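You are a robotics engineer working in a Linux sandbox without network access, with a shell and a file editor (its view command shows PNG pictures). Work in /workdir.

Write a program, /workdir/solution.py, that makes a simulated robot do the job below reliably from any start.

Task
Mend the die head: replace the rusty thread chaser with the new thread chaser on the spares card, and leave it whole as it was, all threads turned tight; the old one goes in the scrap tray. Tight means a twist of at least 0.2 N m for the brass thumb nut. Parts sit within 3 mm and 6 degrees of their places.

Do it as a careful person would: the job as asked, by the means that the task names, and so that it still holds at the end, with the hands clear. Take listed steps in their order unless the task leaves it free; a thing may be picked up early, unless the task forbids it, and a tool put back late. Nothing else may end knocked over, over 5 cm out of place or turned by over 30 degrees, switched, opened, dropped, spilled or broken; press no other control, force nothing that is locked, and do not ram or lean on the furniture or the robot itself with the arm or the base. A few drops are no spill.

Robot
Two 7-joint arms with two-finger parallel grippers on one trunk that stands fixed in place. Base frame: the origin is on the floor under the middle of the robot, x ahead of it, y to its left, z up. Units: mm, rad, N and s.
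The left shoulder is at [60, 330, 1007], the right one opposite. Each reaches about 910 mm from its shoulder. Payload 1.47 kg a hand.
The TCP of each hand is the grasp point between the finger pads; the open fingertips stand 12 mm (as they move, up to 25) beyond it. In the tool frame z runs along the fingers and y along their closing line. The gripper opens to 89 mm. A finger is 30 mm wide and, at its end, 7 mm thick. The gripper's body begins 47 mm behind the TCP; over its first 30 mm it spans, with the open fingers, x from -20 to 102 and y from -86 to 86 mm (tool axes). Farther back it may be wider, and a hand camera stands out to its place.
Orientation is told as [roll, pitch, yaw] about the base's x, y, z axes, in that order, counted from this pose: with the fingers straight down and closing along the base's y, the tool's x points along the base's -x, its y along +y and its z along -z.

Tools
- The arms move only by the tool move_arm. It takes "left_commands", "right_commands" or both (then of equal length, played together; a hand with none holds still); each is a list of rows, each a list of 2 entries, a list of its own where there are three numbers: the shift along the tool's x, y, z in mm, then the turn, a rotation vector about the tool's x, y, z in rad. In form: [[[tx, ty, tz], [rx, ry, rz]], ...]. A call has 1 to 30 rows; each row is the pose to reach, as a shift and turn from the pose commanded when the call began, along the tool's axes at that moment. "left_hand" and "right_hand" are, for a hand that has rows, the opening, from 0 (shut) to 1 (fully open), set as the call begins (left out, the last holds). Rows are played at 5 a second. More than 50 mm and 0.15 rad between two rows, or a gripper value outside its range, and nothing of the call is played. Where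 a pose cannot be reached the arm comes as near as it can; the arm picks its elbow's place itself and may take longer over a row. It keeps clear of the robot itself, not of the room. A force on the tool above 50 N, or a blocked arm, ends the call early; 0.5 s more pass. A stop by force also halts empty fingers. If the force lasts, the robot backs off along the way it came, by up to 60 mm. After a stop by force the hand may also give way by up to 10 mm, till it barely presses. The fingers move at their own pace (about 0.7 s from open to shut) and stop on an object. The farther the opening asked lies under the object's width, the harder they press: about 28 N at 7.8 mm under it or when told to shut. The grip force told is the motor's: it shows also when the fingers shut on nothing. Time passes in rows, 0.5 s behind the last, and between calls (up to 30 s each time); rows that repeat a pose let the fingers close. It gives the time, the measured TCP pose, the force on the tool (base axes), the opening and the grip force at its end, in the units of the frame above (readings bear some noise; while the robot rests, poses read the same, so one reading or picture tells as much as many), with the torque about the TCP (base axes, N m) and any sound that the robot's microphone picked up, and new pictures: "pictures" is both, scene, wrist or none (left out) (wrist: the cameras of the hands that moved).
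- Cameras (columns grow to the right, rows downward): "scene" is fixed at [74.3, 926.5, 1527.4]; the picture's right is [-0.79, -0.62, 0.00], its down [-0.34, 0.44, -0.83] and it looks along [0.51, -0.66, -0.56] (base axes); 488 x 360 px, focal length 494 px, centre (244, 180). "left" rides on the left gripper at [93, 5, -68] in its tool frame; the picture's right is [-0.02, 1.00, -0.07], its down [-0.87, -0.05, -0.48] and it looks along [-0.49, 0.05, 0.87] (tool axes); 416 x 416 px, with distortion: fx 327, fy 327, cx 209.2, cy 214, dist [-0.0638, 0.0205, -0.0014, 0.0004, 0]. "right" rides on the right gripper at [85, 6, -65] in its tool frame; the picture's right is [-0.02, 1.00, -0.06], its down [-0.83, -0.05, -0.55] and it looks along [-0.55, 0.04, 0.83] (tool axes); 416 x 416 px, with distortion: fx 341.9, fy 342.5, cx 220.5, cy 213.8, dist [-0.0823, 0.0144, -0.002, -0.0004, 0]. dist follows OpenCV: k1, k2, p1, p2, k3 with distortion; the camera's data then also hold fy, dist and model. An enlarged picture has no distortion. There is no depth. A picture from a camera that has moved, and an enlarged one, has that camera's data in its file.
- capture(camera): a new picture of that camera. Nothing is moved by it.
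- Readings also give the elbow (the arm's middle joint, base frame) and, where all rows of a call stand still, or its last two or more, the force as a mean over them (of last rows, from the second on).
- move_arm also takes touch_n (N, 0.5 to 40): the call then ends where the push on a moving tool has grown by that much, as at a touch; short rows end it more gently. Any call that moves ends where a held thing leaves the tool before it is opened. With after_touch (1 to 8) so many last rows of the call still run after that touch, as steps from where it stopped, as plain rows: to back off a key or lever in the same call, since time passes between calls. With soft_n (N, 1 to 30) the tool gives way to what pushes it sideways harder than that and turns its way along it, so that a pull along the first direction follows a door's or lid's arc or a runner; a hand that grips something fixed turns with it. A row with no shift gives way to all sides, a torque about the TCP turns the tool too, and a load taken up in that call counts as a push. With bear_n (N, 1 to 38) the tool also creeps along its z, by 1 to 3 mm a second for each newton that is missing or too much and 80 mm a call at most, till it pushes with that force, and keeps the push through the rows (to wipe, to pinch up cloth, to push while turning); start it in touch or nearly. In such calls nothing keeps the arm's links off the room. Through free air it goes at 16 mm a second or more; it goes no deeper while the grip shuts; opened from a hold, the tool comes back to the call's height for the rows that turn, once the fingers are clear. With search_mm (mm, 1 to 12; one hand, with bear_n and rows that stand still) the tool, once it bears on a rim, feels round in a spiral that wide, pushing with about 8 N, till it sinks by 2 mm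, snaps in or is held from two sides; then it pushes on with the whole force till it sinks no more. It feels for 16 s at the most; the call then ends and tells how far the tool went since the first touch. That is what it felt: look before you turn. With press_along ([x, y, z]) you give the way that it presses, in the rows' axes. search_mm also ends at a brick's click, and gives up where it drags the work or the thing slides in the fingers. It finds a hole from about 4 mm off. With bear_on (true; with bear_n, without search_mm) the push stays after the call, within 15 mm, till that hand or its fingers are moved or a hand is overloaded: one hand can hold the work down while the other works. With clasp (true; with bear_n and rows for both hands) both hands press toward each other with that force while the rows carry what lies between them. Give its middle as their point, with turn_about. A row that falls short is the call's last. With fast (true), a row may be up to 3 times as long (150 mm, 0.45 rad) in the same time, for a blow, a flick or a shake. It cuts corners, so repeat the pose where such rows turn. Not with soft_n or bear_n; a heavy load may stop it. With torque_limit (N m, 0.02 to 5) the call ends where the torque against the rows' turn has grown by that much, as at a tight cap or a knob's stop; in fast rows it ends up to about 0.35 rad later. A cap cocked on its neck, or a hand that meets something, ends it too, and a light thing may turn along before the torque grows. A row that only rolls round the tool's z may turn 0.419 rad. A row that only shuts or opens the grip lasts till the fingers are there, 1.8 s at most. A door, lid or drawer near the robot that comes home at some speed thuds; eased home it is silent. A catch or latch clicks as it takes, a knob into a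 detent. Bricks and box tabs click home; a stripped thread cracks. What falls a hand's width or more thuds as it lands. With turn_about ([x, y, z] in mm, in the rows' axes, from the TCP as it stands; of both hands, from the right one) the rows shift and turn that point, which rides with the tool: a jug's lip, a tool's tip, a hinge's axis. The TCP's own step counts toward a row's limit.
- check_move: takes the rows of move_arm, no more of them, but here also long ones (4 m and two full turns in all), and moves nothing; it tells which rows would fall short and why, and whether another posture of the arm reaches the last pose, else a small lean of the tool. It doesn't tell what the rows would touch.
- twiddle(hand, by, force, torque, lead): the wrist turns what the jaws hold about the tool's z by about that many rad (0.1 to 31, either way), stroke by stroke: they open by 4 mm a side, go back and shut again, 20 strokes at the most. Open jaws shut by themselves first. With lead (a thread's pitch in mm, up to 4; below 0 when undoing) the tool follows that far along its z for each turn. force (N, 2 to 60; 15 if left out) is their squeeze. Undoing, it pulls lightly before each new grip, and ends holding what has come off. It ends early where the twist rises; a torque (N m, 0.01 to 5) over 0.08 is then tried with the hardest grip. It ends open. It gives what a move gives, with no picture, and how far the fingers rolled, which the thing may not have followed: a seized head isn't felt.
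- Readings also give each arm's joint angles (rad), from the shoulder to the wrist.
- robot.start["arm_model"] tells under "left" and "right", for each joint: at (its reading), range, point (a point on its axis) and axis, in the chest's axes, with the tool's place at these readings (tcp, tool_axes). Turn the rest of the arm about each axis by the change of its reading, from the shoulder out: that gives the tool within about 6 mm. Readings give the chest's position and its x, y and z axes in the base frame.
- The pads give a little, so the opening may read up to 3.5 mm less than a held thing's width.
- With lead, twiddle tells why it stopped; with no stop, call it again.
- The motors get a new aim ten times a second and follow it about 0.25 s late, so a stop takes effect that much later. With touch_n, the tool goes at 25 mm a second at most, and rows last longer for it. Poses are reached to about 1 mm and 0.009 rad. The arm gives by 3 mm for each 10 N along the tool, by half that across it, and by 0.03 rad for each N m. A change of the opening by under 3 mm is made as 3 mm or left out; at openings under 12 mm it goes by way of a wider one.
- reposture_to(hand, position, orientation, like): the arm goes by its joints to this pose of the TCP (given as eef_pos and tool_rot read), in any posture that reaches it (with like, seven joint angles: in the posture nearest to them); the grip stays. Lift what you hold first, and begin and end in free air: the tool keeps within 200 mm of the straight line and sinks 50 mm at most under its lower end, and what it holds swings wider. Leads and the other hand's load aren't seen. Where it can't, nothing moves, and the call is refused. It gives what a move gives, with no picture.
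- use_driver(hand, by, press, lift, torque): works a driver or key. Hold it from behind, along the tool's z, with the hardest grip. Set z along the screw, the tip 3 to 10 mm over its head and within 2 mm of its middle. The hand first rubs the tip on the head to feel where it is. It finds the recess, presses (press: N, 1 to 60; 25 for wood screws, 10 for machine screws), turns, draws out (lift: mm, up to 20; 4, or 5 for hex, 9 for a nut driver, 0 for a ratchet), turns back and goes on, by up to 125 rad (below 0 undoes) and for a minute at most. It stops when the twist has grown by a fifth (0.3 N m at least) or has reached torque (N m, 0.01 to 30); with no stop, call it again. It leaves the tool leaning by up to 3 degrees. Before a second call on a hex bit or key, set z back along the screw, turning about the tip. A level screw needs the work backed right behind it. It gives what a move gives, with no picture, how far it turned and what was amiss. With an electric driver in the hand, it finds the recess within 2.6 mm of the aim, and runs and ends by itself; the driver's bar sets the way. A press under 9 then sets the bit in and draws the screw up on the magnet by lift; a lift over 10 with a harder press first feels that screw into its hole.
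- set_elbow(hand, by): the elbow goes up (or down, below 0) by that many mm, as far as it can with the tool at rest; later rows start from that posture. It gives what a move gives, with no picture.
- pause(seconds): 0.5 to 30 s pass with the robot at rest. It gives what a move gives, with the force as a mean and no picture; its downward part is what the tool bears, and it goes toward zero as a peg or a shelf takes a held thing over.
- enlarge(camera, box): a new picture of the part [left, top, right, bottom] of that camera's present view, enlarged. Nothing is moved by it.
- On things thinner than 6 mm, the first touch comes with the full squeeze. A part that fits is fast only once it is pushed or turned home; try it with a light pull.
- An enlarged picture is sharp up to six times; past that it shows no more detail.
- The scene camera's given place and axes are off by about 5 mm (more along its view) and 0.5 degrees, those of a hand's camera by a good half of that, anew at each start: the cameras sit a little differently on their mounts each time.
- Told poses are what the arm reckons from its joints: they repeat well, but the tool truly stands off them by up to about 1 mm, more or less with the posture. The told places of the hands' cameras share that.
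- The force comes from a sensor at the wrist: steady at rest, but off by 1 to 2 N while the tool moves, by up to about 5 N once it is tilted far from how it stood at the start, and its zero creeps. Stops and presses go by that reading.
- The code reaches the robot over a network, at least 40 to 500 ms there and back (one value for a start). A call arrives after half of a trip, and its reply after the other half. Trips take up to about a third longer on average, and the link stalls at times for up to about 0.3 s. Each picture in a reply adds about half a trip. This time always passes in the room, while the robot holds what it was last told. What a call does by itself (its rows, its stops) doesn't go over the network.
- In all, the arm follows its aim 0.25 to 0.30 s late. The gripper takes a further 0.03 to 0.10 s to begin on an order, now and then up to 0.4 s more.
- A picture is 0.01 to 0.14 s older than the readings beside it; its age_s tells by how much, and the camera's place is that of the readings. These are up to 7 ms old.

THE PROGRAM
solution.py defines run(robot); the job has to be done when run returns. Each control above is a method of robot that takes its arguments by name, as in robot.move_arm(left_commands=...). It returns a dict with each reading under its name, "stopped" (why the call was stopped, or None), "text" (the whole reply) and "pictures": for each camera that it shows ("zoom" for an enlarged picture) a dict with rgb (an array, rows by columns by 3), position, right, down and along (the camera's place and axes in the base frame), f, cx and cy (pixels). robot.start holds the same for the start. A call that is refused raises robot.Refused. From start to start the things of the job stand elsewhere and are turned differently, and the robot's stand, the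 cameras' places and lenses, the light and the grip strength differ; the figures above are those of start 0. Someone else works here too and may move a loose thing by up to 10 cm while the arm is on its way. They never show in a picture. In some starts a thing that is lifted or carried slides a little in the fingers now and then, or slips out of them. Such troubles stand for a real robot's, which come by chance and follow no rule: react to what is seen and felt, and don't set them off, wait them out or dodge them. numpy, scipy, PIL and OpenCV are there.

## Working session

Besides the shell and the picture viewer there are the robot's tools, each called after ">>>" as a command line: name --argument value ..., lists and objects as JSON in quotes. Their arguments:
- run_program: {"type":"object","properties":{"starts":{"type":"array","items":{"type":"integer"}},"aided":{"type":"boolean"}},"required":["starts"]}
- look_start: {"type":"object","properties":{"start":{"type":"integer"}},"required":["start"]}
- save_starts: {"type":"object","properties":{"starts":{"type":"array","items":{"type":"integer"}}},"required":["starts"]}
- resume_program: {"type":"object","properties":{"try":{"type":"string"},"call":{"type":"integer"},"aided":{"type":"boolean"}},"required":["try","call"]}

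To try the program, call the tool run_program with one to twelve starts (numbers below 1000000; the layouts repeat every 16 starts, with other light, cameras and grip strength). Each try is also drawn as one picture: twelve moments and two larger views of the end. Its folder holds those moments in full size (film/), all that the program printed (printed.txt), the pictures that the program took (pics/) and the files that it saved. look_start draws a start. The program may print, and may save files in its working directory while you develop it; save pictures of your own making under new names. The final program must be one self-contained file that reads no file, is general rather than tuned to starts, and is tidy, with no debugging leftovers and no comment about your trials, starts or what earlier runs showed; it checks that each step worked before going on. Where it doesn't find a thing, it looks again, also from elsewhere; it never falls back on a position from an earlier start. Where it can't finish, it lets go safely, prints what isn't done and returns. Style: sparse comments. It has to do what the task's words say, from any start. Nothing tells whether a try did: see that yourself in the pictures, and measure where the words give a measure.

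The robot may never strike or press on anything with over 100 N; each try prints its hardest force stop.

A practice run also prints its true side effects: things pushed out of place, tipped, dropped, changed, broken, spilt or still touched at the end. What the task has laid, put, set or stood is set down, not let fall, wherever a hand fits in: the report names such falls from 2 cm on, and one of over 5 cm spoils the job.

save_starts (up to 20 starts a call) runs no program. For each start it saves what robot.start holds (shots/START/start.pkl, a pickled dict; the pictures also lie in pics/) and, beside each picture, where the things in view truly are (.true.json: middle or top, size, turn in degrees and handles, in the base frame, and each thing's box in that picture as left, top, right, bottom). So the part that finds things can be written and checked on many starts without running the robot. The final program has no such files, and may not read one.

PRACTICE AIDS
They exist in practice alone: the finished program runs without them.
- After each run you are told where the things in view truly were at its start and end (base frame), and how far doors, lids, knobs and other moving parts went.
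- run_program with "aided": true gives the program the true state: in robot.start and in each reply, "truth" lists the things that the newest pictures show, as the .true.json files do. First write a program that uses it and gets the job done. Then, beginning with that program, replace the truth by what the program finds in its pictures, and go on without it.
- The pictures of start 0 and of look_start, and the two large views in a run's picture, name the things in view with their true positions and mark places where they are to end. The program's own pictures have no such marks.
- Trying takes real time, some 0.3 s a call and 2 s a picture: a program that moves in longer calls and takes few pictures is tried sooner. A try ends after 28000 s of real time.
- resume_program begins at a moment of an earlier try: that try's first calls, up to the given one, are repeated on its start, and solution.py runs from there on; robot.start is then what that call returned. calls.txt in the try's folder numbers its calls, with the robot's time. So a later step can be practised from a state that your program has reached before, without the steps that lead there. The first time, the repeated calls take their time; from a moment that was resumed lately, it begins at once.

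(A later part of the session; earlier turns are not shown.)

View /workdir/pics/m.png

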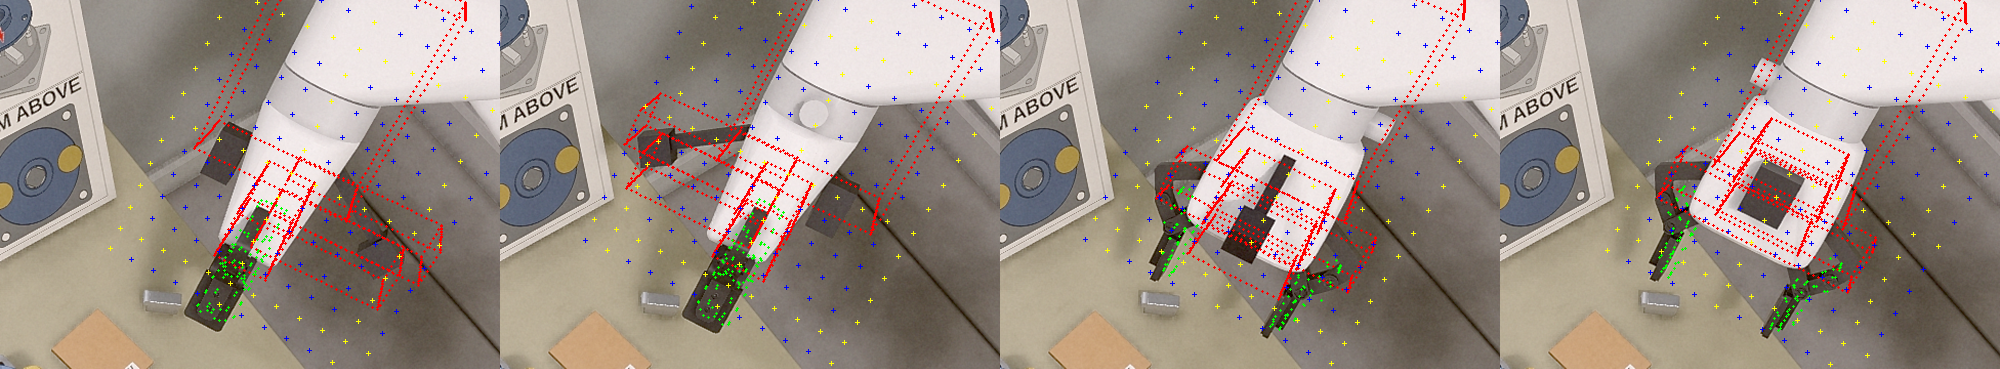

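```bash
cd /workdir/dev; cat t_c.py; cat p5_hands.py
```

```text
from lib import *
ims=[]
for k,(T,w,p) in enumerate(pickle.load(open('/workdir/runs/030_start7/hand.pkl','rb'))):
    im=np.asarray(p['rgb']); z=500/im.shape[1]; im=cv2.resize((255*(im/255.)**0.6).astype(np.uint8)[:,:,::-1],None,fx=z,fy=z,interpolation=cv2.INTER_CUBIC)
    def px(P):
        q=apply(inverse(camera_pose(p))@T,P); return tuple(int(v) for v in (p['f']*q[:2]/q[2]+[p['cx'],p['cy']])*z)
    for P in frame_points(PALM_BOXES,4): cv2.circle(im,px(P),1,(0,0,255),-1)
    for P in finger_points(w)[::3]: cv2.circle(im,px(P),1,(0,255,0),-1)
    for u in range(-100,121,20):
        for zz in range(-240,21,20): cv2.drawMarker(im,px([u,0,zz] if k<2 else [0,u,zz]),(255,0,0) if u%100 and zz%100 else (0,255,255),0,5)
    ims.append(im)
cv2.imwrite('/workdir/pics/m.png',np.hstack([i[:min(len(j) for j in ims)] for i in ims]))


# ---------------------------------------------------------------- moving and looking

class Mover:
    """Brings one arm at a time over the bench, and finds things with its camera."""

    def __init__(self, robot):
        self.robot, self.scene = robot, Scene()
        self.arms = [Arm(robot, "left"), Arm(robot, "right")]
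        self.held = self.in_hand = None
        self.variety, self.chance = 0.0, np.random.default_rng(0)  # so that a second try differs from the first

    def above(self, T):
        return shifted(T, UP * max(self.scene.ground + TRAVEL_HEIGHT - T[2, 3], 0))

    def behind(self, T):
        """A pose at travelling height from which the camera sees what lies at T."""
        return self.above(T @ pose((0, 0, -60)))

    def strain(self, arm, T, opening, *touched, most=np.inf):
        """How awkward it is to work at this pose; infinite if it cannot be done, or not with less than `most`."""
        tilt, yaw = arm.split(T)
        spare = min(arm.spare_reach(T), arm.spare_reach(self.above(T)))
        strain = 4 * length(tilt) + 0.25 * abs(arm.sign * yaw - 0.4) + 1.5 * np.exp(-spare / 40) + 0.3 * (arm is not self.arm)
        gap = self.scene.clearance(T, opening, self.held, *touched) if spare > 0 and strain < most else 0
        return strain + np.exp(-gap / 4) + self.variety * self.chance.random() if gap > 0.5 else np.inf

    def move(self, path, opening=None, **options):
        stop = self.arm.follow(path, opening, **options)
        self.check_hold()
        if stop:
            raise Trouble(f"the {self.arm.side} arm was stopped on its way ({stop})")
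        if path and apart(self.arm.pose, path[-1], 6, 0.08) > 1:
            raise Trouble(f"the {self.arm.side} arm fell short")

    def check_hold(self):
        if self.held:
            self.held.pose = self.arm.pose @ self.in_hand
            if self.arm.opening < 6:
                part, self.held = self.held, None
                raise Trouble(f"the {part.name} slipped out of the fingers")

    def skim(self, path):
        """Sets each pose of a path just so high that the hand and its load clear what stands on the bench."""
        scene, part = self.scene, self.held
        load = np.concatenate([part.corners * part.scale * [k, k, 1] for k in (1, 0.75, 0.5, 0.25)])
        points = np.r_[hand_points(self.arm.opening), apply(self.in_hand, load)]
        relief = np.maximum(scene.relief(part), scene.ground + 18) + 12
        clouds = [apply(T, points) for T in path]
        heights = np.array([T[2, 3] + (relief[scene.grid.index(cloud)] - cloud[:, 2]).max() for T, cloud in zip(path, clouds)])
        steps = abs(np.subtract.outer(np.arange(len(path)), np.arange(len(path))))
        heights = (heights - 16 * np.maximum(steps - 1, 0)).max(1)
        return [shifted(T, UP * (height - T[2, 3])) for T, height in zip(path, heights)]

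    def travel(self, arm, T, opening=None):
        """Up, then across to T, by a detour toward the robot if the straight way is not free. A load is kept low."""
        if arm is not self.arm:
            self.retire()
            self.arm = arm
        if arm.at_rest:  # straight ahead first: close to the shoulder, a turn of the hand may flip the arm's posture
            self.move(arm.line(arm.aim, shifted(arm.rest, [150, 0, 0])))
        start = self.above(arm.aim)
        for back in (0, 30, 60, 100, 160, 0):
            corners = [start, *(shifted(P, [-back, 0, 0.3 * back]) for P in (start, T) if back), T]
            path = [start] + [P for a, b in zip(corners, corners[1:]) for P in arm.line(a, b, 14 if self.held else 45)]
            path = self.skim(path) if self.held else path
            if all(self.scene.clearance(P, arm.opening, self.held) > 0 and arm.spare_reach(P, rolled=False) > -3 for P in path[1:-1]):
                break
        if abs(path[0][2, 3] - arm.aim[2, 3]) > 1:
            self.move(arm.line(arm.aim, path[0], 16))
        arm.lift_elbow()
        self.move(path[1:] + path[-1:], opening)

    def retire(self):
        if not self.arm.at_rest:
            try:
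                self.travel(self.arm, self.arm.rest)
            except Trouble:
                if self.arm.pose[2, 3] < self.scene.ground + TRAVEL_HEIGHT - 10:
                    raise
            self.arm.unwind()

    def look(self, at=None, half=0.0):
        """A picture of the whole view, or of what lies within `half` mm of a point."""
        arm, lens = self.arm, self.arm.lens
        size = np.array(lens["rgb"].shape[1::-1])
        box = np.r_[0, 0, size]
        if at is not None:
            p = apply(inverse(arm.pose @ arm.bracket), at)
            reach = min(lens["f"] * half / p[2], size.min() / 2)
            centre = np.clip(lens["f"] * p[:2] / p[2] + [lens["cx"], lens["cy"]], reach, size - reach)
            box = np.r_[centre - reach, centre + reach]
        picture = self.robot.enlarge(camera=arm.side, box=[int(round(value)) for value in box])["pictures"]["zoom"]
        return View(picture, arm, self.scene.bench_points(), self.held and self.held.at(arm.pose @ self.in_hand))

    def face(self, at, back, swing, arms, opening):
        """Aims a camera at a point that lies `back` mm beyond the TCP, with the wrist swung outward by about `swing`."""
        options = []
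        for arm, extra, lean in product(arms, (0, 0.4, -0.4, -0.8), np.arange(0, 0.8, 0.1)):
            bearing = np.arctan2(*(at - arm.shoulder)[1::-1])
            axes = turn(lean * np.sin(bearing), -lean * np.cos(bearing)) @ hand_axes(bearing + arm.sign * (swing + extra))
            T = pose(at - axes @ [88 - 0.5 * (back + 67), 0, back], axes)
            options.append((self.strain(arm, T, FULL_OPENING) + abs(extra), arm, T))
        strain, arm, T = min(options, key=lambda option: option[0])
        if np.isfinite(strain):
            self.travel(arm, T, opening)
        return np.isfinite(strain)

    def look_round(self, at, back, half, swings=(0.0, 1.1, 2.2), openings=(80, 80, 80)):
        """Pictures of a place from several sides."""
        views = []
        for swing, opening in zip(swings, openings):
            if self.face(at, back, swing, [self.arm] if views else self.arms, opening):
                views.append(self.look(at, half))
        return views

    def look_at_head(self, **options):
        views = self.look_round(self.scene.body.world([0, 0, 48]), 90, **options)
        if not views:
            raise Trouble("no camera can be brought to the die head")
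        return views

    def sweep(self, places, openings=(80, 14, 50)):
        """Pictures from high over the bench's front edge, at these values of y."""
        views = []
        for arm in sorted(self.arms, key=lambda arm: arm is not self.arm):
            for y, opening in zip(sorted(places, key=lambda y: -arm.sign * y)[:len(places) // 2], openings):
                self.travel(arm, pose((570 if arm.sign * y > -20 else 520, y, 995), hand_axes(0.0)), opening)
                views.append(self.look())
        return views

    def calibrate(self, views):
        for arm, reach in product(self.arms, (8, 2)):
            fit([view for view in views if view.arm is arm], {}, reach=reach, calibrate=True)

    def survey(self):
        views = self.sweep(np.clip(self.scene.body.position[1], -140, 140) + np.array([-270, -160, -55, 55, 160, 270]))
        self.scene.map_bench(views)
        return views

    def find_head(self):
        for places in ((-170, -50, 50, 170), (-330, -220, -110, 110, 220, 330)):
            views = self.sweep(places)
            self.calibrate(views)
            if self.scene.find_head(views):
                return
        raise Missing("the die head was not found")

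    def measure_head(self):
        """Close pictures from three sides give the head's scale, the bench's height and the nuts' heights."""
        scene, head = self.scene, self.scene.head()
        views = self.look_at_head(half=150, openings=(80, 55, 30))
        for reach in (5, 1.5):
            fit(views, {head: doubt(4, 5, 0.05, scale=0.03)}, reach=reach, calibrate=True)
        if support(head, views) < 0.55:
            raise Trouble("the die head does not look as expected")
        scene.set_head(head)
        fit(views, {scene.cover: doubt(1, 0.2), **dict.fromkeys(scene.nuts, doubt(0.5, 2))}, [scene.body], reach=2)

    def check_head(self):
        """Close pictures of the die head, which is looked for anew if it has been moved."""
        for _ in range(2):
            views = self.look_at_head(half=80, swings=(0.2, 1.5))
            if self.scene.track_head(views):
                return views
            self.find_head()
        raise Trouble("the die head cannot be made out")

    def spot(self, part, place, swings):
        """Whether close pictures show the part near this place; if it lies off their middle, new ones are taken."""
        scene, before = self.scene, part.pose
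        for _ in range(3):
            at = np.r_[place[:2], (scene.relief(part)[scene.grid.index(place)] + scene.ground) / 2 + 10]
            views = self.look_round(at, 125, part.radius + 48, swings)
            if len(views) < 2 or not scene.discover(part, views, at):
                break
            if length(part.middle[:2] - at[:2]) < 30:
                return True
            place = part.middle
        part.pose = before
        return False

    def locate(self, part, overview=None):
        """Looks closely where the part was last, then wherever on the bench it seems to be, then on the die head."""
        scene = self.scene

        def places(overview):
            if part.pose is not None:
                yield part.middle
            yield from scene.likely_places(part, overview or self.survey())
            if part.pose is not None:
                yield scene.body.position

        for swings, overview in (((0.0, 1.1, 2.2), overview), ((2.6, 1.6, 0.5), None)):
            if any(self.spot(part, place, swings) for place in places(overview)):
                return scene.note(part)
        raise Missing(f"the {part.name} was not found")


# ---------------------------------------------------------------- handling

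class Plan(NamedTuple):
    arm: Arm
    grasp: Grasp
    goal: np.ndarray


class Handler(Mover):
    """Picks parts up and sets them down."""

    def __init__(self, robot):
        super().__init__(robot)
        self.grasp = None
        self.in_vain = []  # tool poses at which a grasp has failed

    def picks(self, part, grasps, arms=None):
        """The grasps that can be made where the part lies, as (strain, arm, grasp)."""
        for grasp in grasps:
            T = part.pose @ grasp.tool
            risk = 8 * np.exp(-grasp.hold / 2) + sum(2 / (1 + apart(T, tried, 8, 0.25) ** 2) for tried in self.in_vain)
            for arm in arms or self.arms:
                strain = self.strain(arm, T, grasp.opening, part)
                if np.isfinite(strain):
                    yield strain + risk, arm, grasp

    def plan(self, part, picks, goals, suits=bool):
        """The easiest way to take the part to one of the poses that `goals` gives for a stance, or None."""
        least, best, suited = np.inf, None, {}
        for picking, arm, grasp in sorted(picks, key=lambda option: option[0]):
            if picking + 0.5 > least:
                break
            options = [(picking + self.strain(arm, goal @ grasp.tool, grasp.opening, part, most=least - picking), goal) for goal in goals(grasp.stance)]
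            for strain, goal in sorted(options, key=lambda option: option[0]):
                key = goal[:3, 2:].round(2).tobytes() if part.is_round else goal.tobytes()
                if strain < least and key not in suited:
                    suited[key] = suits(part.at(goal))
                if strain < least and suited[key]:
                    least, best = strain, Plan(arm, grasp, goal)
        return best

    def way_out(self, part, T):
        """The shift along the pads that takes the fingers at T up and clear of the part."""
        along = UP - T[2, 1] * T[:3, 1]
        return along / along[2] * (part.heights.max() - apply(T, finger_points(self.grasp.opening))[:, 2].min() + 8)

    def reach_for(self, part, arm, grasp):
        """Brings the open fingers round the part, looking twice on the way down."""
        self.travel(arm, self.behind(part.pose @ grasp.tool), grasp.opening + 12)
        self.grasp, views = grasp, [self.look(part.middle, part.radius + 25)]
        if not self.scene.track(part, views):
            raise Trouble(f"the {part.name} is not where it was")
        out = self.way_out(part, part.pose @ grasp.tool)
        near = shifted(part.pose @ grasp.tool, out)
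        self.move(arm.line(arm.aim, self.above(near)) + arm.line(self.above(near), near, 15) + [near], grasp.opening)
        views.append(self.look(part.middle, part.radius + 15))
        if not self.scene.track(part, views):
            raise Trouble(f"the {part.name} is no longer under the hand")
        if arm.settle(shifted(part.pose @ grasp.tool, out), 1.0) or arm.settle(part.pose @ grasp.tool, 0.8):
            raise Trouble(f"the fingers met something beside the {part.name}")

    def shut_on(self, part):
        self.arm.grip(0)
        if abs(self.arm.opening - self.grasp.width) > 3.5:
            raise Trouble(f"the fingers missed the {part.name}")

    def take(self, part):
        """Notes how the gripped part sits in the hand; the jaws have centred and squared it."""
        view, tool = self.look(part.middle, part.radius + 12), self.grasp.tool
        off = (inverse(view.tool) @ part.pose @ tool)[:3, 3] * [1, 0, 1]
        part.pose = view.tool @ pose(off) @ inverse(tool)
        spread = np.array([1.2, 0, 0.3, 0, 0, 0.04 * (part is self.scene.cover), 0])
        fit([view], {part: spread}, self.scene.others(part, self.scene.leaflet), reach=2, frame=view.tool[:3, :3])
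        self.held, self.in_hand = part, inverse(view.tool) @ part.pose
        if part in self.scene.mounted:
            self.scene.mounted.remove(part)

    def pick(self, part, plan):
        arm = plan.arm
        self.in_vain.append(part.pose @ plan.grasp.tool)
        self.reach_for(part, arm, plan.grasp)
        self.shut_on(part)
        self.take(part)
        self.move(arm.line(arm.aim, shifted(arm.aim, 18 * UP), 4), touch_n=25)
        self.in_vain.pop()

    def check_slide(self):
        """Looks at the held part and notes how it now sits, should it have slid."""
        part = self.held
        view = self.look(part.middle, part.radius + 14)
        part.pose = view.tool @ self.in_hand
        spread = np.array([1.5, 0, 3, 0, 0.06, 0.02 * (part is self.scene.cover), 0])
        twins = [part.at(shifted(part.pose, -way * UP)) for way in (0, 3, 6)]
        for twin in twins:
            fit([view], {twin: spread}, reach=3, frame=view.tool[:3, :3])
        proofs = [support(part, [view]) + 0.05] + [support(twin, [view]) for twin in twins]
        if max(proofs) < 0.45:
            raise Trouble(f"the {part.name} does not sit in the fingers as it should")
        part.pose = [part, *twins][np.argmax(proofs)].pose
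        self.in_hand = inverse(view.tool) @ part.pose

    def carry(self, goal):
        """Takes the held part to above the goal."""
        self.travel(self.arm, self.above(goal @ inverse(self.in_hand)))

    def release(self, part):
        arm = self.arm
        arm.grip(self.grasp.opening)
        self.held = None
        self.move(arm.line(arm.aim, shifted(arm.aim, self.way_out(part, arm.aim)), 5), touch_n=15)

    def set_down(self, goal, tolerance=3.5):
        """Lowers the held part to the goal and lets go if it comes to rest at that height."""
        arm, part, T = self.arm, self.held, goal @ inverse(self.in_hand)
        self.move(arm.line(arm.aim, shifted(T, 28 * UP), 12))
        touched = arm.touch_down(28, beyond=9)
        self.check_hold()
        if not touched or abs(arm.pose[2, 3] - T[2, 3]) > tolerance:
            return False
        part.pose = pose(part.position, goal[:3, :3])
        self.release(part)
        return True

    def check_standing(self, part):
        """Looks whether the part has stayed as it was set down; if not, it is found anew."""
        self.travel(self.arm, self.behind(self.arm.aim), self.grasp.opening + 12)
        if not self.scene.track(part, [self.look(part.middle, part.radius + 25)]):
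            self.locate(part)

    def park(self):
        """Sets the held part down on a free spot of the bench."""
        arm, part, tolerance = self.arm, self.held, 3.5

        def effort(goal):
            T = goal @ inverse(self.in_hand)
            return self.strain(arm, shifted(T, 2 * UP), self.grasp.opening) + 0.4 * length(rotvec((inverse(arm.aim) @ T)[:3, :3]))

        for spot in self.scene.free_spots(part):
            goal = min(part.placements(spot, self.grasp.stance), key=effort)
            if np.isfinite(effort(goal)):
                self.carry(goal)
                try:
                    self.check_slide()
                except Trouble:
                    tolerance += 10
                if self.set_down(goal, tolerance):
                    return self.check_standing(part)
                tolerance += 4
        raise Trouble(f"there is no place to put the {part.name} down")

    def ways_up(self, part, spots, route, least_hold, gain):
        """Plans that take the part to one of these spots, at least `gain` nearer to upright; the most upright first."""
        def suits(twin):
            return bool(route(twin)) or any(self.ways_up(twin, [np.r_[twin.middle[:2], self.scene.ground]], bool, 2, 0.1))

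        for stance in part.stances:
            if tilt_of(stance) < tilt_of(part.stance) - gain:
                grasps = [grasp for grasp in part.grasps(stance) if grasp.hold > least_hold]
                picks = list(self.picks(part, grasps))
                yield from filter(None, (self.plan(part, picks, partial(part.placements, spot), suits) for spot in spots))

    def restand(self, part, route):
        """Moves the part to a free spot, as near to upright as one grasp allows, and so that it can go on from there."""
        spots = self.scene.free_spots(part) + self.scene.free_spots(part, 70)
        plan = next(chain.from_iterable(self.ways_up(part, spots, route, hold, -0.1) for hold in (2, 0)), None)
        if not plan:
            self.drag(part)
            return self.locate(part)
        self.pick(part, plan)
        self.carry(plan.goal)
        self.check_slide()
        if not self.set_down(plan.goal):
            raise Trouble(f"something is in the way of the {part.name}")
        self.check_standing(part)

    def drag(self, part):
        """Sets the shut fingertips on a part that cannot be gripped where it lies, and draws it into the open."""
        scene, top = self.scene, np.r_[part.world(part.pinches[0].point)[:2], part.heights.max()]
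        others, rims = scene.others(part), part.world(part.rims)

        def room(way):
            gaps = [min(thing.gap(rims + share * way).min() for thing in others) for share in (0.2, 1)]
            return min(*gaps, scene.inland[scene.grid.index(top + way)] - 25) + 0.2 * gaps[1]

        poses = [pose(top - axes[:, 2] * tip_reach(0), axes) for axes in starmap(hand_axes, product(YAWS, LEANS))]
        options = [(self.strain(arm, T, 0, part), arm, T) for arm, T in product(self.arms, poses)]
        strain, arm, T = min(options, key=lambda option: option[0])
        if not np.isfinite(strain):
            raise Trouble(f"neither hand can get at the {part.name}")
        self.travel(arm, self.above(T), 0)
        self.move(arm.line(arm.aim, shifted(T, 14 * UP), 15))
        if arm.touch_down(14):
            arm.shift(max(level(circle(25), 0), key=room), 2.5, bear_n=5)
        self.move(arm.line(arm.aim, shifted(arm.aim, 20 * UP), 5))

    def fetch(self, part, route):
        """Picks the part up by the plan that `route` gives for it; as long as there is none, it is stood elsewhere."""
        for _ in range(6):
            plan = route(part)
            if plan:
                self.pick(part, plan)
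                return plan.goal
            self.restand(part, route)
            self.retire()
        raise Trouble(f"no grasp takes the {part.name} to its place")

    def offer(self, part, rim):
        """Lines the held part up over its seat, its foot just above the height `rim`; gives the way down to the seat."""
        scene, arm = self.scene, self.arm
        self.carry(scene.seat(part))
        views, depth = [], rim * part.scale - (scene.seat(part)[2, 3] - scene.ground)
        for gap in (10, 4):
            views.append(self.look())
            self.check_slide()
            if not scene.track_head(views, scene.seat(part) if part in scene.chasers else None):
                raise Trouble("the die head is not where it was")
            T = shifted(scene.seat(part) @ inverse(self.in_hand), (depth + gap) * UP)
            self.move(arm.line(arm.aim, T, 8) + [T])
        stop = arm.settle(T)
        self.check_hold()
        if stop:
            raise Trouble(f"the {part.name} met something above its seat")
        return depth + gap
```

```bash
cd /workdir/dev; cat p6_job.py; cat build.sh; cat debug.py
```

```text
# ---------------------------------------------------------------- the job

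OPEN = "open the die head"
SCRAP = "put the rusty thread chaser in the scrap tray"
RENEW = "put in the new thread chaser"
CLOSE = "put the cover back"
FASTEN = "screw both thumb nuts tight"


class Repair(Handler):
    """The steps of the job."""

    def attempt(self, step, part=None):
        """Runs a step until it works; after a mishap the hand is freed and the part is found anew."""
        for mishaps in range(9):
            self.variety = 0.3 * mishaps
            try:
                if mishaps:
                    self.free_hand()
                self.retire()
                if mishaps and part:
                    self.check_head()
                    self.locate(part)
                return step(part) if part else step()
            except Missing:
                raise
            except (Trouble, self.robot.Refused) as trouble:
                print(f"mishap: {trouble}")
        raise Trouble("too many mishaps")

    def free_hand(self):
        arm = self.arm
        arm.play(STILL * 3)
        arm.aim = arm.pose
        self.check_hold()
        if self.held:
            self.park()
        elif arm.reading("grip_force") > 5 and arm.opening > 2:
            arm.grip(arm.opening + 6)

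    def plan_strokes(self, nut):
        """The arm, its lean and the widest range of yaw through which it can turn the nut on its stud."""
        seat, best = upright(*self.scene.seat(nut)[:3, 3]), (-np.inf,)
        for arm, lean in product(self.arms, (0, 0.1, 0.2, 0.3)):
            yaws = arm.sign * np.arange(-1.0, 3.2, 0.1)
            strains = np.array([self.strain(arm, seat @ grasp.tool, grasp.opening, nut) for grasp in (nut.grasp(yaw, lean) for yaw in yaws)])
            runs, count = ndimage.label(np.isfinite(strains))
            handy = any(self.picks(nut, nut.usual_grasps([lean]), [arm]))
            for run in range(1, count + 1):
                chosen = np.flatnonzero(runs == run)[:29]
                merit = 2 * np.log(len(chosen)) + 1.5 * handy - strains[chosen].mean()
                if len(chosen) > 6 and merit > best[0]:
                    best = merit, arm, lean, *sorted(yaws[chosen[[0, -1]]])
        if len(best) == 1:
            raise Trouble("neither hand can turn the thumb nut")
        return best[1:]

    def rolls(self, nut, by, lead=0.0, step=0.4):
        """The tool's path for a turn about the nut's axis that rises by `lead` mm a turn."""
        start, axis = self.arm.aim, nut.position
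        upright_tool = length(start[:2, 2]) < 0.03
        angles = np.linspace(0, by, int(np.ceil(abs(by) / min(step, 0.4 if upright_tool else 0.14))) + 1)
        if upright_tool:
            path = [start @ pose(rotation=turn(z=-angle)) for angle in angles]
        else:
            path = [upright(*axis, angle) @ shifted(start, -axis) for angle in angles]
        return [shifted(T, UP * lead * angle / (2 * np.pi)) for T, angle in zip(path, angles)]

    def is_free(self, nut):
        """Pulls lightly at the gripped nut, and goes back."""
        arm, start = self.arm, self.arm.aim
        height = arm.pose[2, 3]
        arm.shift(3 * UP, 1.5)
        free = arm.pose[2, 3] - height > 2.0
        arm.go(start, 1.5)
        return free

    def regrip(self, nut, yaw, lean):
        """Lets go of the nut and comes round to this yaw; the side force that ends shows where the nut's axis is."""
        arm = self.arm
        force = arm.reading("force")
        arm.grip(self.grasp.opening)
        force = (force - arm.reading("force")) * [1, 1, 0]
        nut.pose = shifted(nut.pose, np.clip(0.06 * force, -0.6, 0.6))
        self.grasp = nut.grasp(yaw, lean)
        T = nut.pose @ self.grasp.tool
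        self.move(self.rolls(nut, yaw - arm.split(arm.aim)[1]) + [T, T])
        self.shut_on(nut)

    def unscrew(self, nut):
        arm, lean, first, last = self.plan_strokes(nut)
        nut.pose = upright(*nut.position)
        self.reach_for(nut, arm, nut.grasp(first, lean))
        self.shut_on(nut)
        for _ in range(int(12 * 2 * np.pi / (last - first))):
            self.move(self.rolls(nut, last - first, PITCH))
            nut.pose = shifted(nut.pose, UP * PITCH * (last - first) / (2 * np.pi))
            if self.scene.body.local(nut.position)[2] > STUD_TOP - 3.5 and self.is_free(nut):
                start = arm.aim
                if not arm.shift(8 * UP, 2, touch_n=8):
                    nut.pose = upright(*nut.position + 8 * UP, last - first)
                    return self.take(nut)
                arm.go(start, 2)
            self.regrip(nut, first, lean)
        raise Trouble("the thumb nut does not come off")

    def remove(self, part):
        """Takes a nut or the cover off and stands it on the bench."""
        scene = self.scene
        if part in scene.nuts and part in scene.mounted:
            self.unscrew(part)
            self.park()
        for _ in range(6):
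            if scene.is_aside(part):
                return
            self.retire()
            self.restand(part, scene.is_aside)
        raise Trouble(f"the {part.name} does not come to stand")

    def find_rusty(self):
        scene, views = self.scene, self.check_head()
        fit(views, dict.fromkeys(scene.chasers, doubt(0.5, 0.2, 0.02)), [scene.body], reach=1.5)
        warmth = []
        for chaser in scene.chasers:
            top = chaser.world(Grid((0, 0), (10, 3), 1).at(CHASER_HEIGHT))
            warmth.append(np.median(blend(views, [view.tint[..., 0] - view.tint[..., 1] for view in views], top)))
        if max(warmth) < sorted(warmth)[-2] + 0.2:
            raise Trouble("none of the thread chasers looks rusty")
        rusty = scene.rusty = scene.chasers[np.argmax(warmth)]
        rusty.name, rusty.colour = "rusty thread chaser", "rust"

    def scrap(self, rusty):
        scene = self.scene
        if not scene.tray:
            self.survey()
        if not scene.tray:
            raise Trouble("the scrap tray was not found")
        if scene.is_scrapped(rusty):
            return
        floor = scene.tray.world([0, 0, TRAY_FLOOR])
        goal = self.fetch(rusty, lambda twin: self.plan(twin, self.picks(twin, twin.grasps(twin.stance)), partial(twin.placements, floor)))
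        self.carry(goal)
        view = self.look()
        red, seen = view.read(np.float32(view.looks("red")), floor + Grid((0, 0), 22, 2).at(0))
        if red[seen].sum() < 0.8 * max(seen.sum(), 1):
            scene.tray = None
            raise Trouble("the scrap tray is not where it was")
        self.check_slide()
        if not self.set_down(goal, 7):
            raise Trouble("the rusty thread chaser did not reach the tray's floor")
        self.check_standing(rusty)
        if not scene.is_scrapped(rusty):
            raise Trouble("the rusty thread chaser does not lie in the tray")

    def check_scrap(self, rusty):
        """Looks whether the old chaser still lies in the tray, and puts it back if not."""
        self.locate(rusty)
        if not self.scene.is_scrapped(rusty):
            self.survey()
            self.retire()
            self.scrap(rusty)

    def check_seated(self, part):
        scene, views = self.scene, self.check_head()
        if not scene.recognise(part, part.at(part.pose), views, tilt=0.02) or not scene.is_seated(part):
            raise Trouble(f"the {part.name} does not sit right")

    def insert(self, part):
        """Puts the new chaser into its pocket, or the cover over the studs."""
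        scene = self.scene
        if part in scene.mounted:
            return
        self.fetch(part, lambda twin: self.plan(twin, self.picks(twin, twin.usual_grasps()), lambda stance: [scene.seat(part)]))
        arm = self.arm
        for _ in range(3):
            depth = self.offer(part, STUD_TOP if part is scene.cover else BODY_TOP)
            bottom = arm.aim[2, 3] - depth
            for push in (4, 9):
                if arm.pose[2, 3] > bottom + 2:
                    arm.follow([shifted(arm.aim, -way * UP) for way in np.arange(1, arm.aim[2, 3] - bottom + 4)], touch_n=push)
                    self.check_hold()
            if arm.pose[2, 3] > bottom + depth - 6.5:
                found = arm.play(STILL * 5, bear_n=8, search_mm=2.5)
                self.check_hold()
                if not found:
                    arm.shift(20 * UP, 4)
                    arm.aim = arm.pose
            if arm.pose[2, 3] < bottom + 3:
                part.pose = scene.seat(part)
                scene.note(part)
                self.release(part)
                return self.check_seated(part)
        raise Trouble(f"the {part.name} does not go home")

    def fit_nut(self, nut):
        scene = self.scene
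        if nut in scene.mounted and not scene.is_seated(nut):
            self.remove(nut)
        arm, lean, last, first = self.plan_strokes(nut)
        if nut in scene.mounted:
            nut.pose = upright(*nut.position)
            self.reach_for(nut, arm, nut.grasp(first, lean))
        else:
            self.fetch(nut, lambda twin: self.plan(twin, self.picks(twin, twin.usual_grasps([lean]), [arm]),
                                                   partial(twin.placements, scene.seat(nut)[:3, 3])))
            self.in_hand = self.in_hand @ upright(0, 0, 0, arm.split(scene.seat(nut) @ inverse(self.in_hand))[1] - first)
            self.offer(nut, STUD_TOP)
            touched = arm.touch_down(4)
            self.check_hold()
            if not touched:
                raise Trouble("the thumb nut missed its stud")
            nut.pose, self.held = upright(*scene.seat(nut)[:2, 3], nut.position[2]), None
            scene.mounted.append(nut)
            arm.shift(-1.5 * UP)
            self.run_down(nut, lean, first, last)
        self.tighten(nut, lean, first, last)
        self.check_seated(nut)

    def run_down(self, nut, lean, first, last):
        arm, lowest, caught = self.arm, self.scene.seat(nut)[2, 3], False
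        for stroke in range(int(11 * 2 * np.pi / (first - last))):
            lead = PITCH * (nut.position[2] > lowest + 0.3)
            if arm.follow(self.rolls(nut, last - first, lead), torque_limit=0.15):
                return
            nut.pose = shifted(nut.pose, UP * lead * (last - first) / (2 * np.pi))
            caught = caught or not self.is_free(nut)
            if not caught and stroke * (first - last) > 12:
                break
            self.regrip(nut, first, lean)
        raise Trouble("the thumb nut does not run down its thread")

    def tighten(self, nut, lean, first, last):
        """Turns the seated nut on in small steps until the twist is well over what is asked."""
        arm, twist = self.arm, 0.0
        for _ in range(3):
            self.regrip(nut, first, lean)
            zero, twists = arm.reading("moment")[2], []
            for _ in range(min(int((first - last) / 0.08), 16)):
                self.move(self.rolls(nut, -0.08, step=0.04))
                twists.append(arm.reading("moment")[2] - zero)
                if twists[-1] > 1.6 * TIGHT:
                    break
            twist = max(twists)
            if twist > 1.2 * TIGHT:
                break
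        self.release(nut)
        if twist < 1.2 * TIGHT:
            raise Trouble("the thumb nut does not come tight")

    def take_stock(self):
        """Finds the die head, the tray and the new chaser."""
        self.scene = Scene()
        self.find_head()
        views = self.survey()
        self.calibrate(views)
        self.measure_head()
        self.locate(self.scene.spare, views)

    def manages(self, step, part):
        """Attempts a step that the others can do without, and tells whether it worked."""
        try:
            self.attempt(step, part)
        except Trouble as trouble:
            print(f"given up: {trouble}")
            self.stand_down()
            return False
        return True

    def mend(self):
        """Does the job, and yields each stage that is done."""
        for arm in self.arms:
            arm.unwind()
        self.attempt(self.take_stock)
        scene = self.scene
        for part in (*scene.nuts, scene.cover):
            self.attempt(self.remove, part)
        yield OPEN
        self.attempt(self.find_rusty)
        if not self.manages(self.scrap, scene.rusty) and scene.rusty in scene.mounted:
            raise Trouble("the rusty thread chaser is still in its pocket")
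        scene.chasers[scene.chasers.index(scene.rusty)] = scene.spare
        for stage, part in ((RENEW, scene.spare), (CLOSE, scene.cover)):
            self.attempt(self.insert, part)
            yield stage
        if all([self.manages(self.fit_nut, nut) for nut in scene.nuts]):
            yield FASTEN
        if self.manages(self.check_scrap, scene.rusty):
            yield SCRAP

    def stand_down(self):
        """Puts down what is still held, at worst right where it is, and takes the hand away."""
        try:
            self.free_hand()
        except (Trouble, self.robot.Refused):
            if self.held:
                self.arm.touch_down(self.held.heights.min() - self.scene.ground)
                self.release(self.held)
        self.retire()


def run(robot):
    repair = Repair(robot)
    to_do = [OPEN, SCRAP, RENEW, CLOSE, FASTEN]
    try:
        for stage in repair.mend():
            to_do.remove(stage)
    except (Trouble, robot.Refused) as trouble:
        print(f"stopped: {trouble}")
    print(f"not done: {', '.join(to_do)}" if to_do else "done: the die head is mended")
    try:
        repair.stand_down()
    except (Trouble, robot.Refused) as trouble:
        print(f"the hand is not clear: {trouble}")
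#!/bin/bash
cd /workdir; cat dev/p[0-9]_*.py > solution.py; [ "$1" = final ] || cat dev/debug.py >> solution.py; [ "$1" = drops ] && cat dev/drops.py >> solution.py; python3 -m py_compile solution.py && wc -l solution.py


# ================= development logging =================
import pickle as _pk, time as _t, traceback as _tb
_log = open("log.txt", "w"); _depth = [0]; _views = []; _job = [None]
np.set_printoptions(precision=2, suppress=True, linewidth=220)
def _say(*a): print("  " * _depth[0], *a, file=_log, flush=True)
def _s(x):
    if isinstance(x, Thing): return x.name + ("" if x.pose is None else f"@{_s(x.pose)}")
    if isinstance(x, Arm): return x.side
    if isinstance(x, Grasp): return f"G{_s(x.tool)}w{x.width:.1f}h{x.hold:.1f}"
    if isinstance(x, View): return f"v{x.n}"
    if isinstance(x, np.ndarray) and x.shape == (4, 4):
        return f"[{x[0,3]:.1f} {x[1,3]:.1f} {x[2,3]:.1f} y{np.degrees(heading(x if x[2,2]>0 else -x)):.1f} t{np.degrees(tilt_of(x)):.1f}]"
    if isinstance(x, (list, tuple)): return "(" + ",".join(_s(i) for i in x[:5]) + ")" if len(x) < 7 else f"({len(x)})"
    if isinstance(x, dict): return _s(list(x))
    if isinstance(x, (float, np.floating)): return f"{x:.2f}"
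    return "" if callable(x) else str(x)[:60]
def _wrap(cls, name):
    f = getattr(cls, name)
    def g(self, *a, **k):
        _say(">", name, *map(_s, a)); _depth[0] += 1; t0 = _t.process_time()
        try: r = f(self, *a, **k)
        except Exception as e:
            _say("!!", name, repr(e)[:200]); raise
        finally: _depth[0] -= 1
        if r is not None or _t.process_time() - t0 > 2: _say("<", name, _s(r), f"cpu {_t.process_time()-t0:.1f}")
        return r
    setattr(cls, name, g)
for _c in (Mover, Handler, Repair):
    for _n, _f in list(vars(_c).items()):
        if type(_f).__name__ == "function" and _n not in "__init__ above behind skim way_out picks can_right plan face mend strain move look rolls travel check_hold shut_on regrip is_free".split(): _wrap(_c, _n)
for _n in "discover recognise likely_places track_head".split(): _wrap(Scene, _n)
_play = Arm.play
def _p(self, rows, opening=None, **o):
    r = _play(self, rows, opening, **o)
    _say(f"{self.reply['time_s']:.0f}", self.side[0], len(rows), _s(self.pose), "e", (self.pose - self.aim)[:3, 3].round(1), "F", self.reading("force"), "M", self.reading("moment")[2], "w", self.opening, "j", self.reading("joint angles")[:3].round(1), o or "", (r or "")[11:75], "SHORT" * ("out of reach" in self.reply["text"]),
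         *[f"{k}={str(v)[:80]}" for k, v in self.reply.items() if "sound" in k or "hear" in k])
    if "out of reach" in self.reply["text"] or "search_mm" in o: _say([l for l in self.reply["text"].split("\n") if not l.startswith(("left_", "right_", "chest", "time"))], self.reading("joint angles"))
    return r
Arm.play = _p
_look = Mover.look
def _l(self, *a, **k):
    v = _look(self, *a, **k); v.n = len(_views); _job[0] = self
    sc = self.scene
    _views.append(dict(rgb=cv2.imencode(".png", v.rgb.astype(np.uint8))[1], told=v.told, f=v.f, centre=v.centre, side=v.arm.side, bracket=v.arm.bracket, mount=v.arm.mount, w=v.arm.opening, bench=v.bench[0, 0],
                       poses=[t.pose for t in [sc.body] + sc.parts], flat=[t and (t.name, t.size, t.corners, t.pose) for t in (sc.tray, sc.card, sc.leaflet)], colours=[t.colour for t in sc.parts], scale=sc.body.scale, held=sc.parts.index(self.held) if self.held else None, in_hand=getattr(self, "in_hand", None)))
    _say("look", v.n); return v
Mover.look = _l
_support = support
def support(thing, views, screens=()):
    r = _support(thing, views, screens); _say("support", _s(thing), f"s{thing.scale:.3f}", _s(views), f"{r:.2f}"); return r
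_run = run
def run(robot):
    try: _run(robot)
    except Exception: print(_tb.format_exc()[-1500:])
    _pk.dump(_views, open("views.pkl", "wb"))
    j = _job[0]
    if j and j.scene.bare is not None: cv2.imwrite("bare.png", j.scene.bare[::-1, ::-1].astype(np.uint8) * 255)
    _say("cpu", _t.process_time())
```

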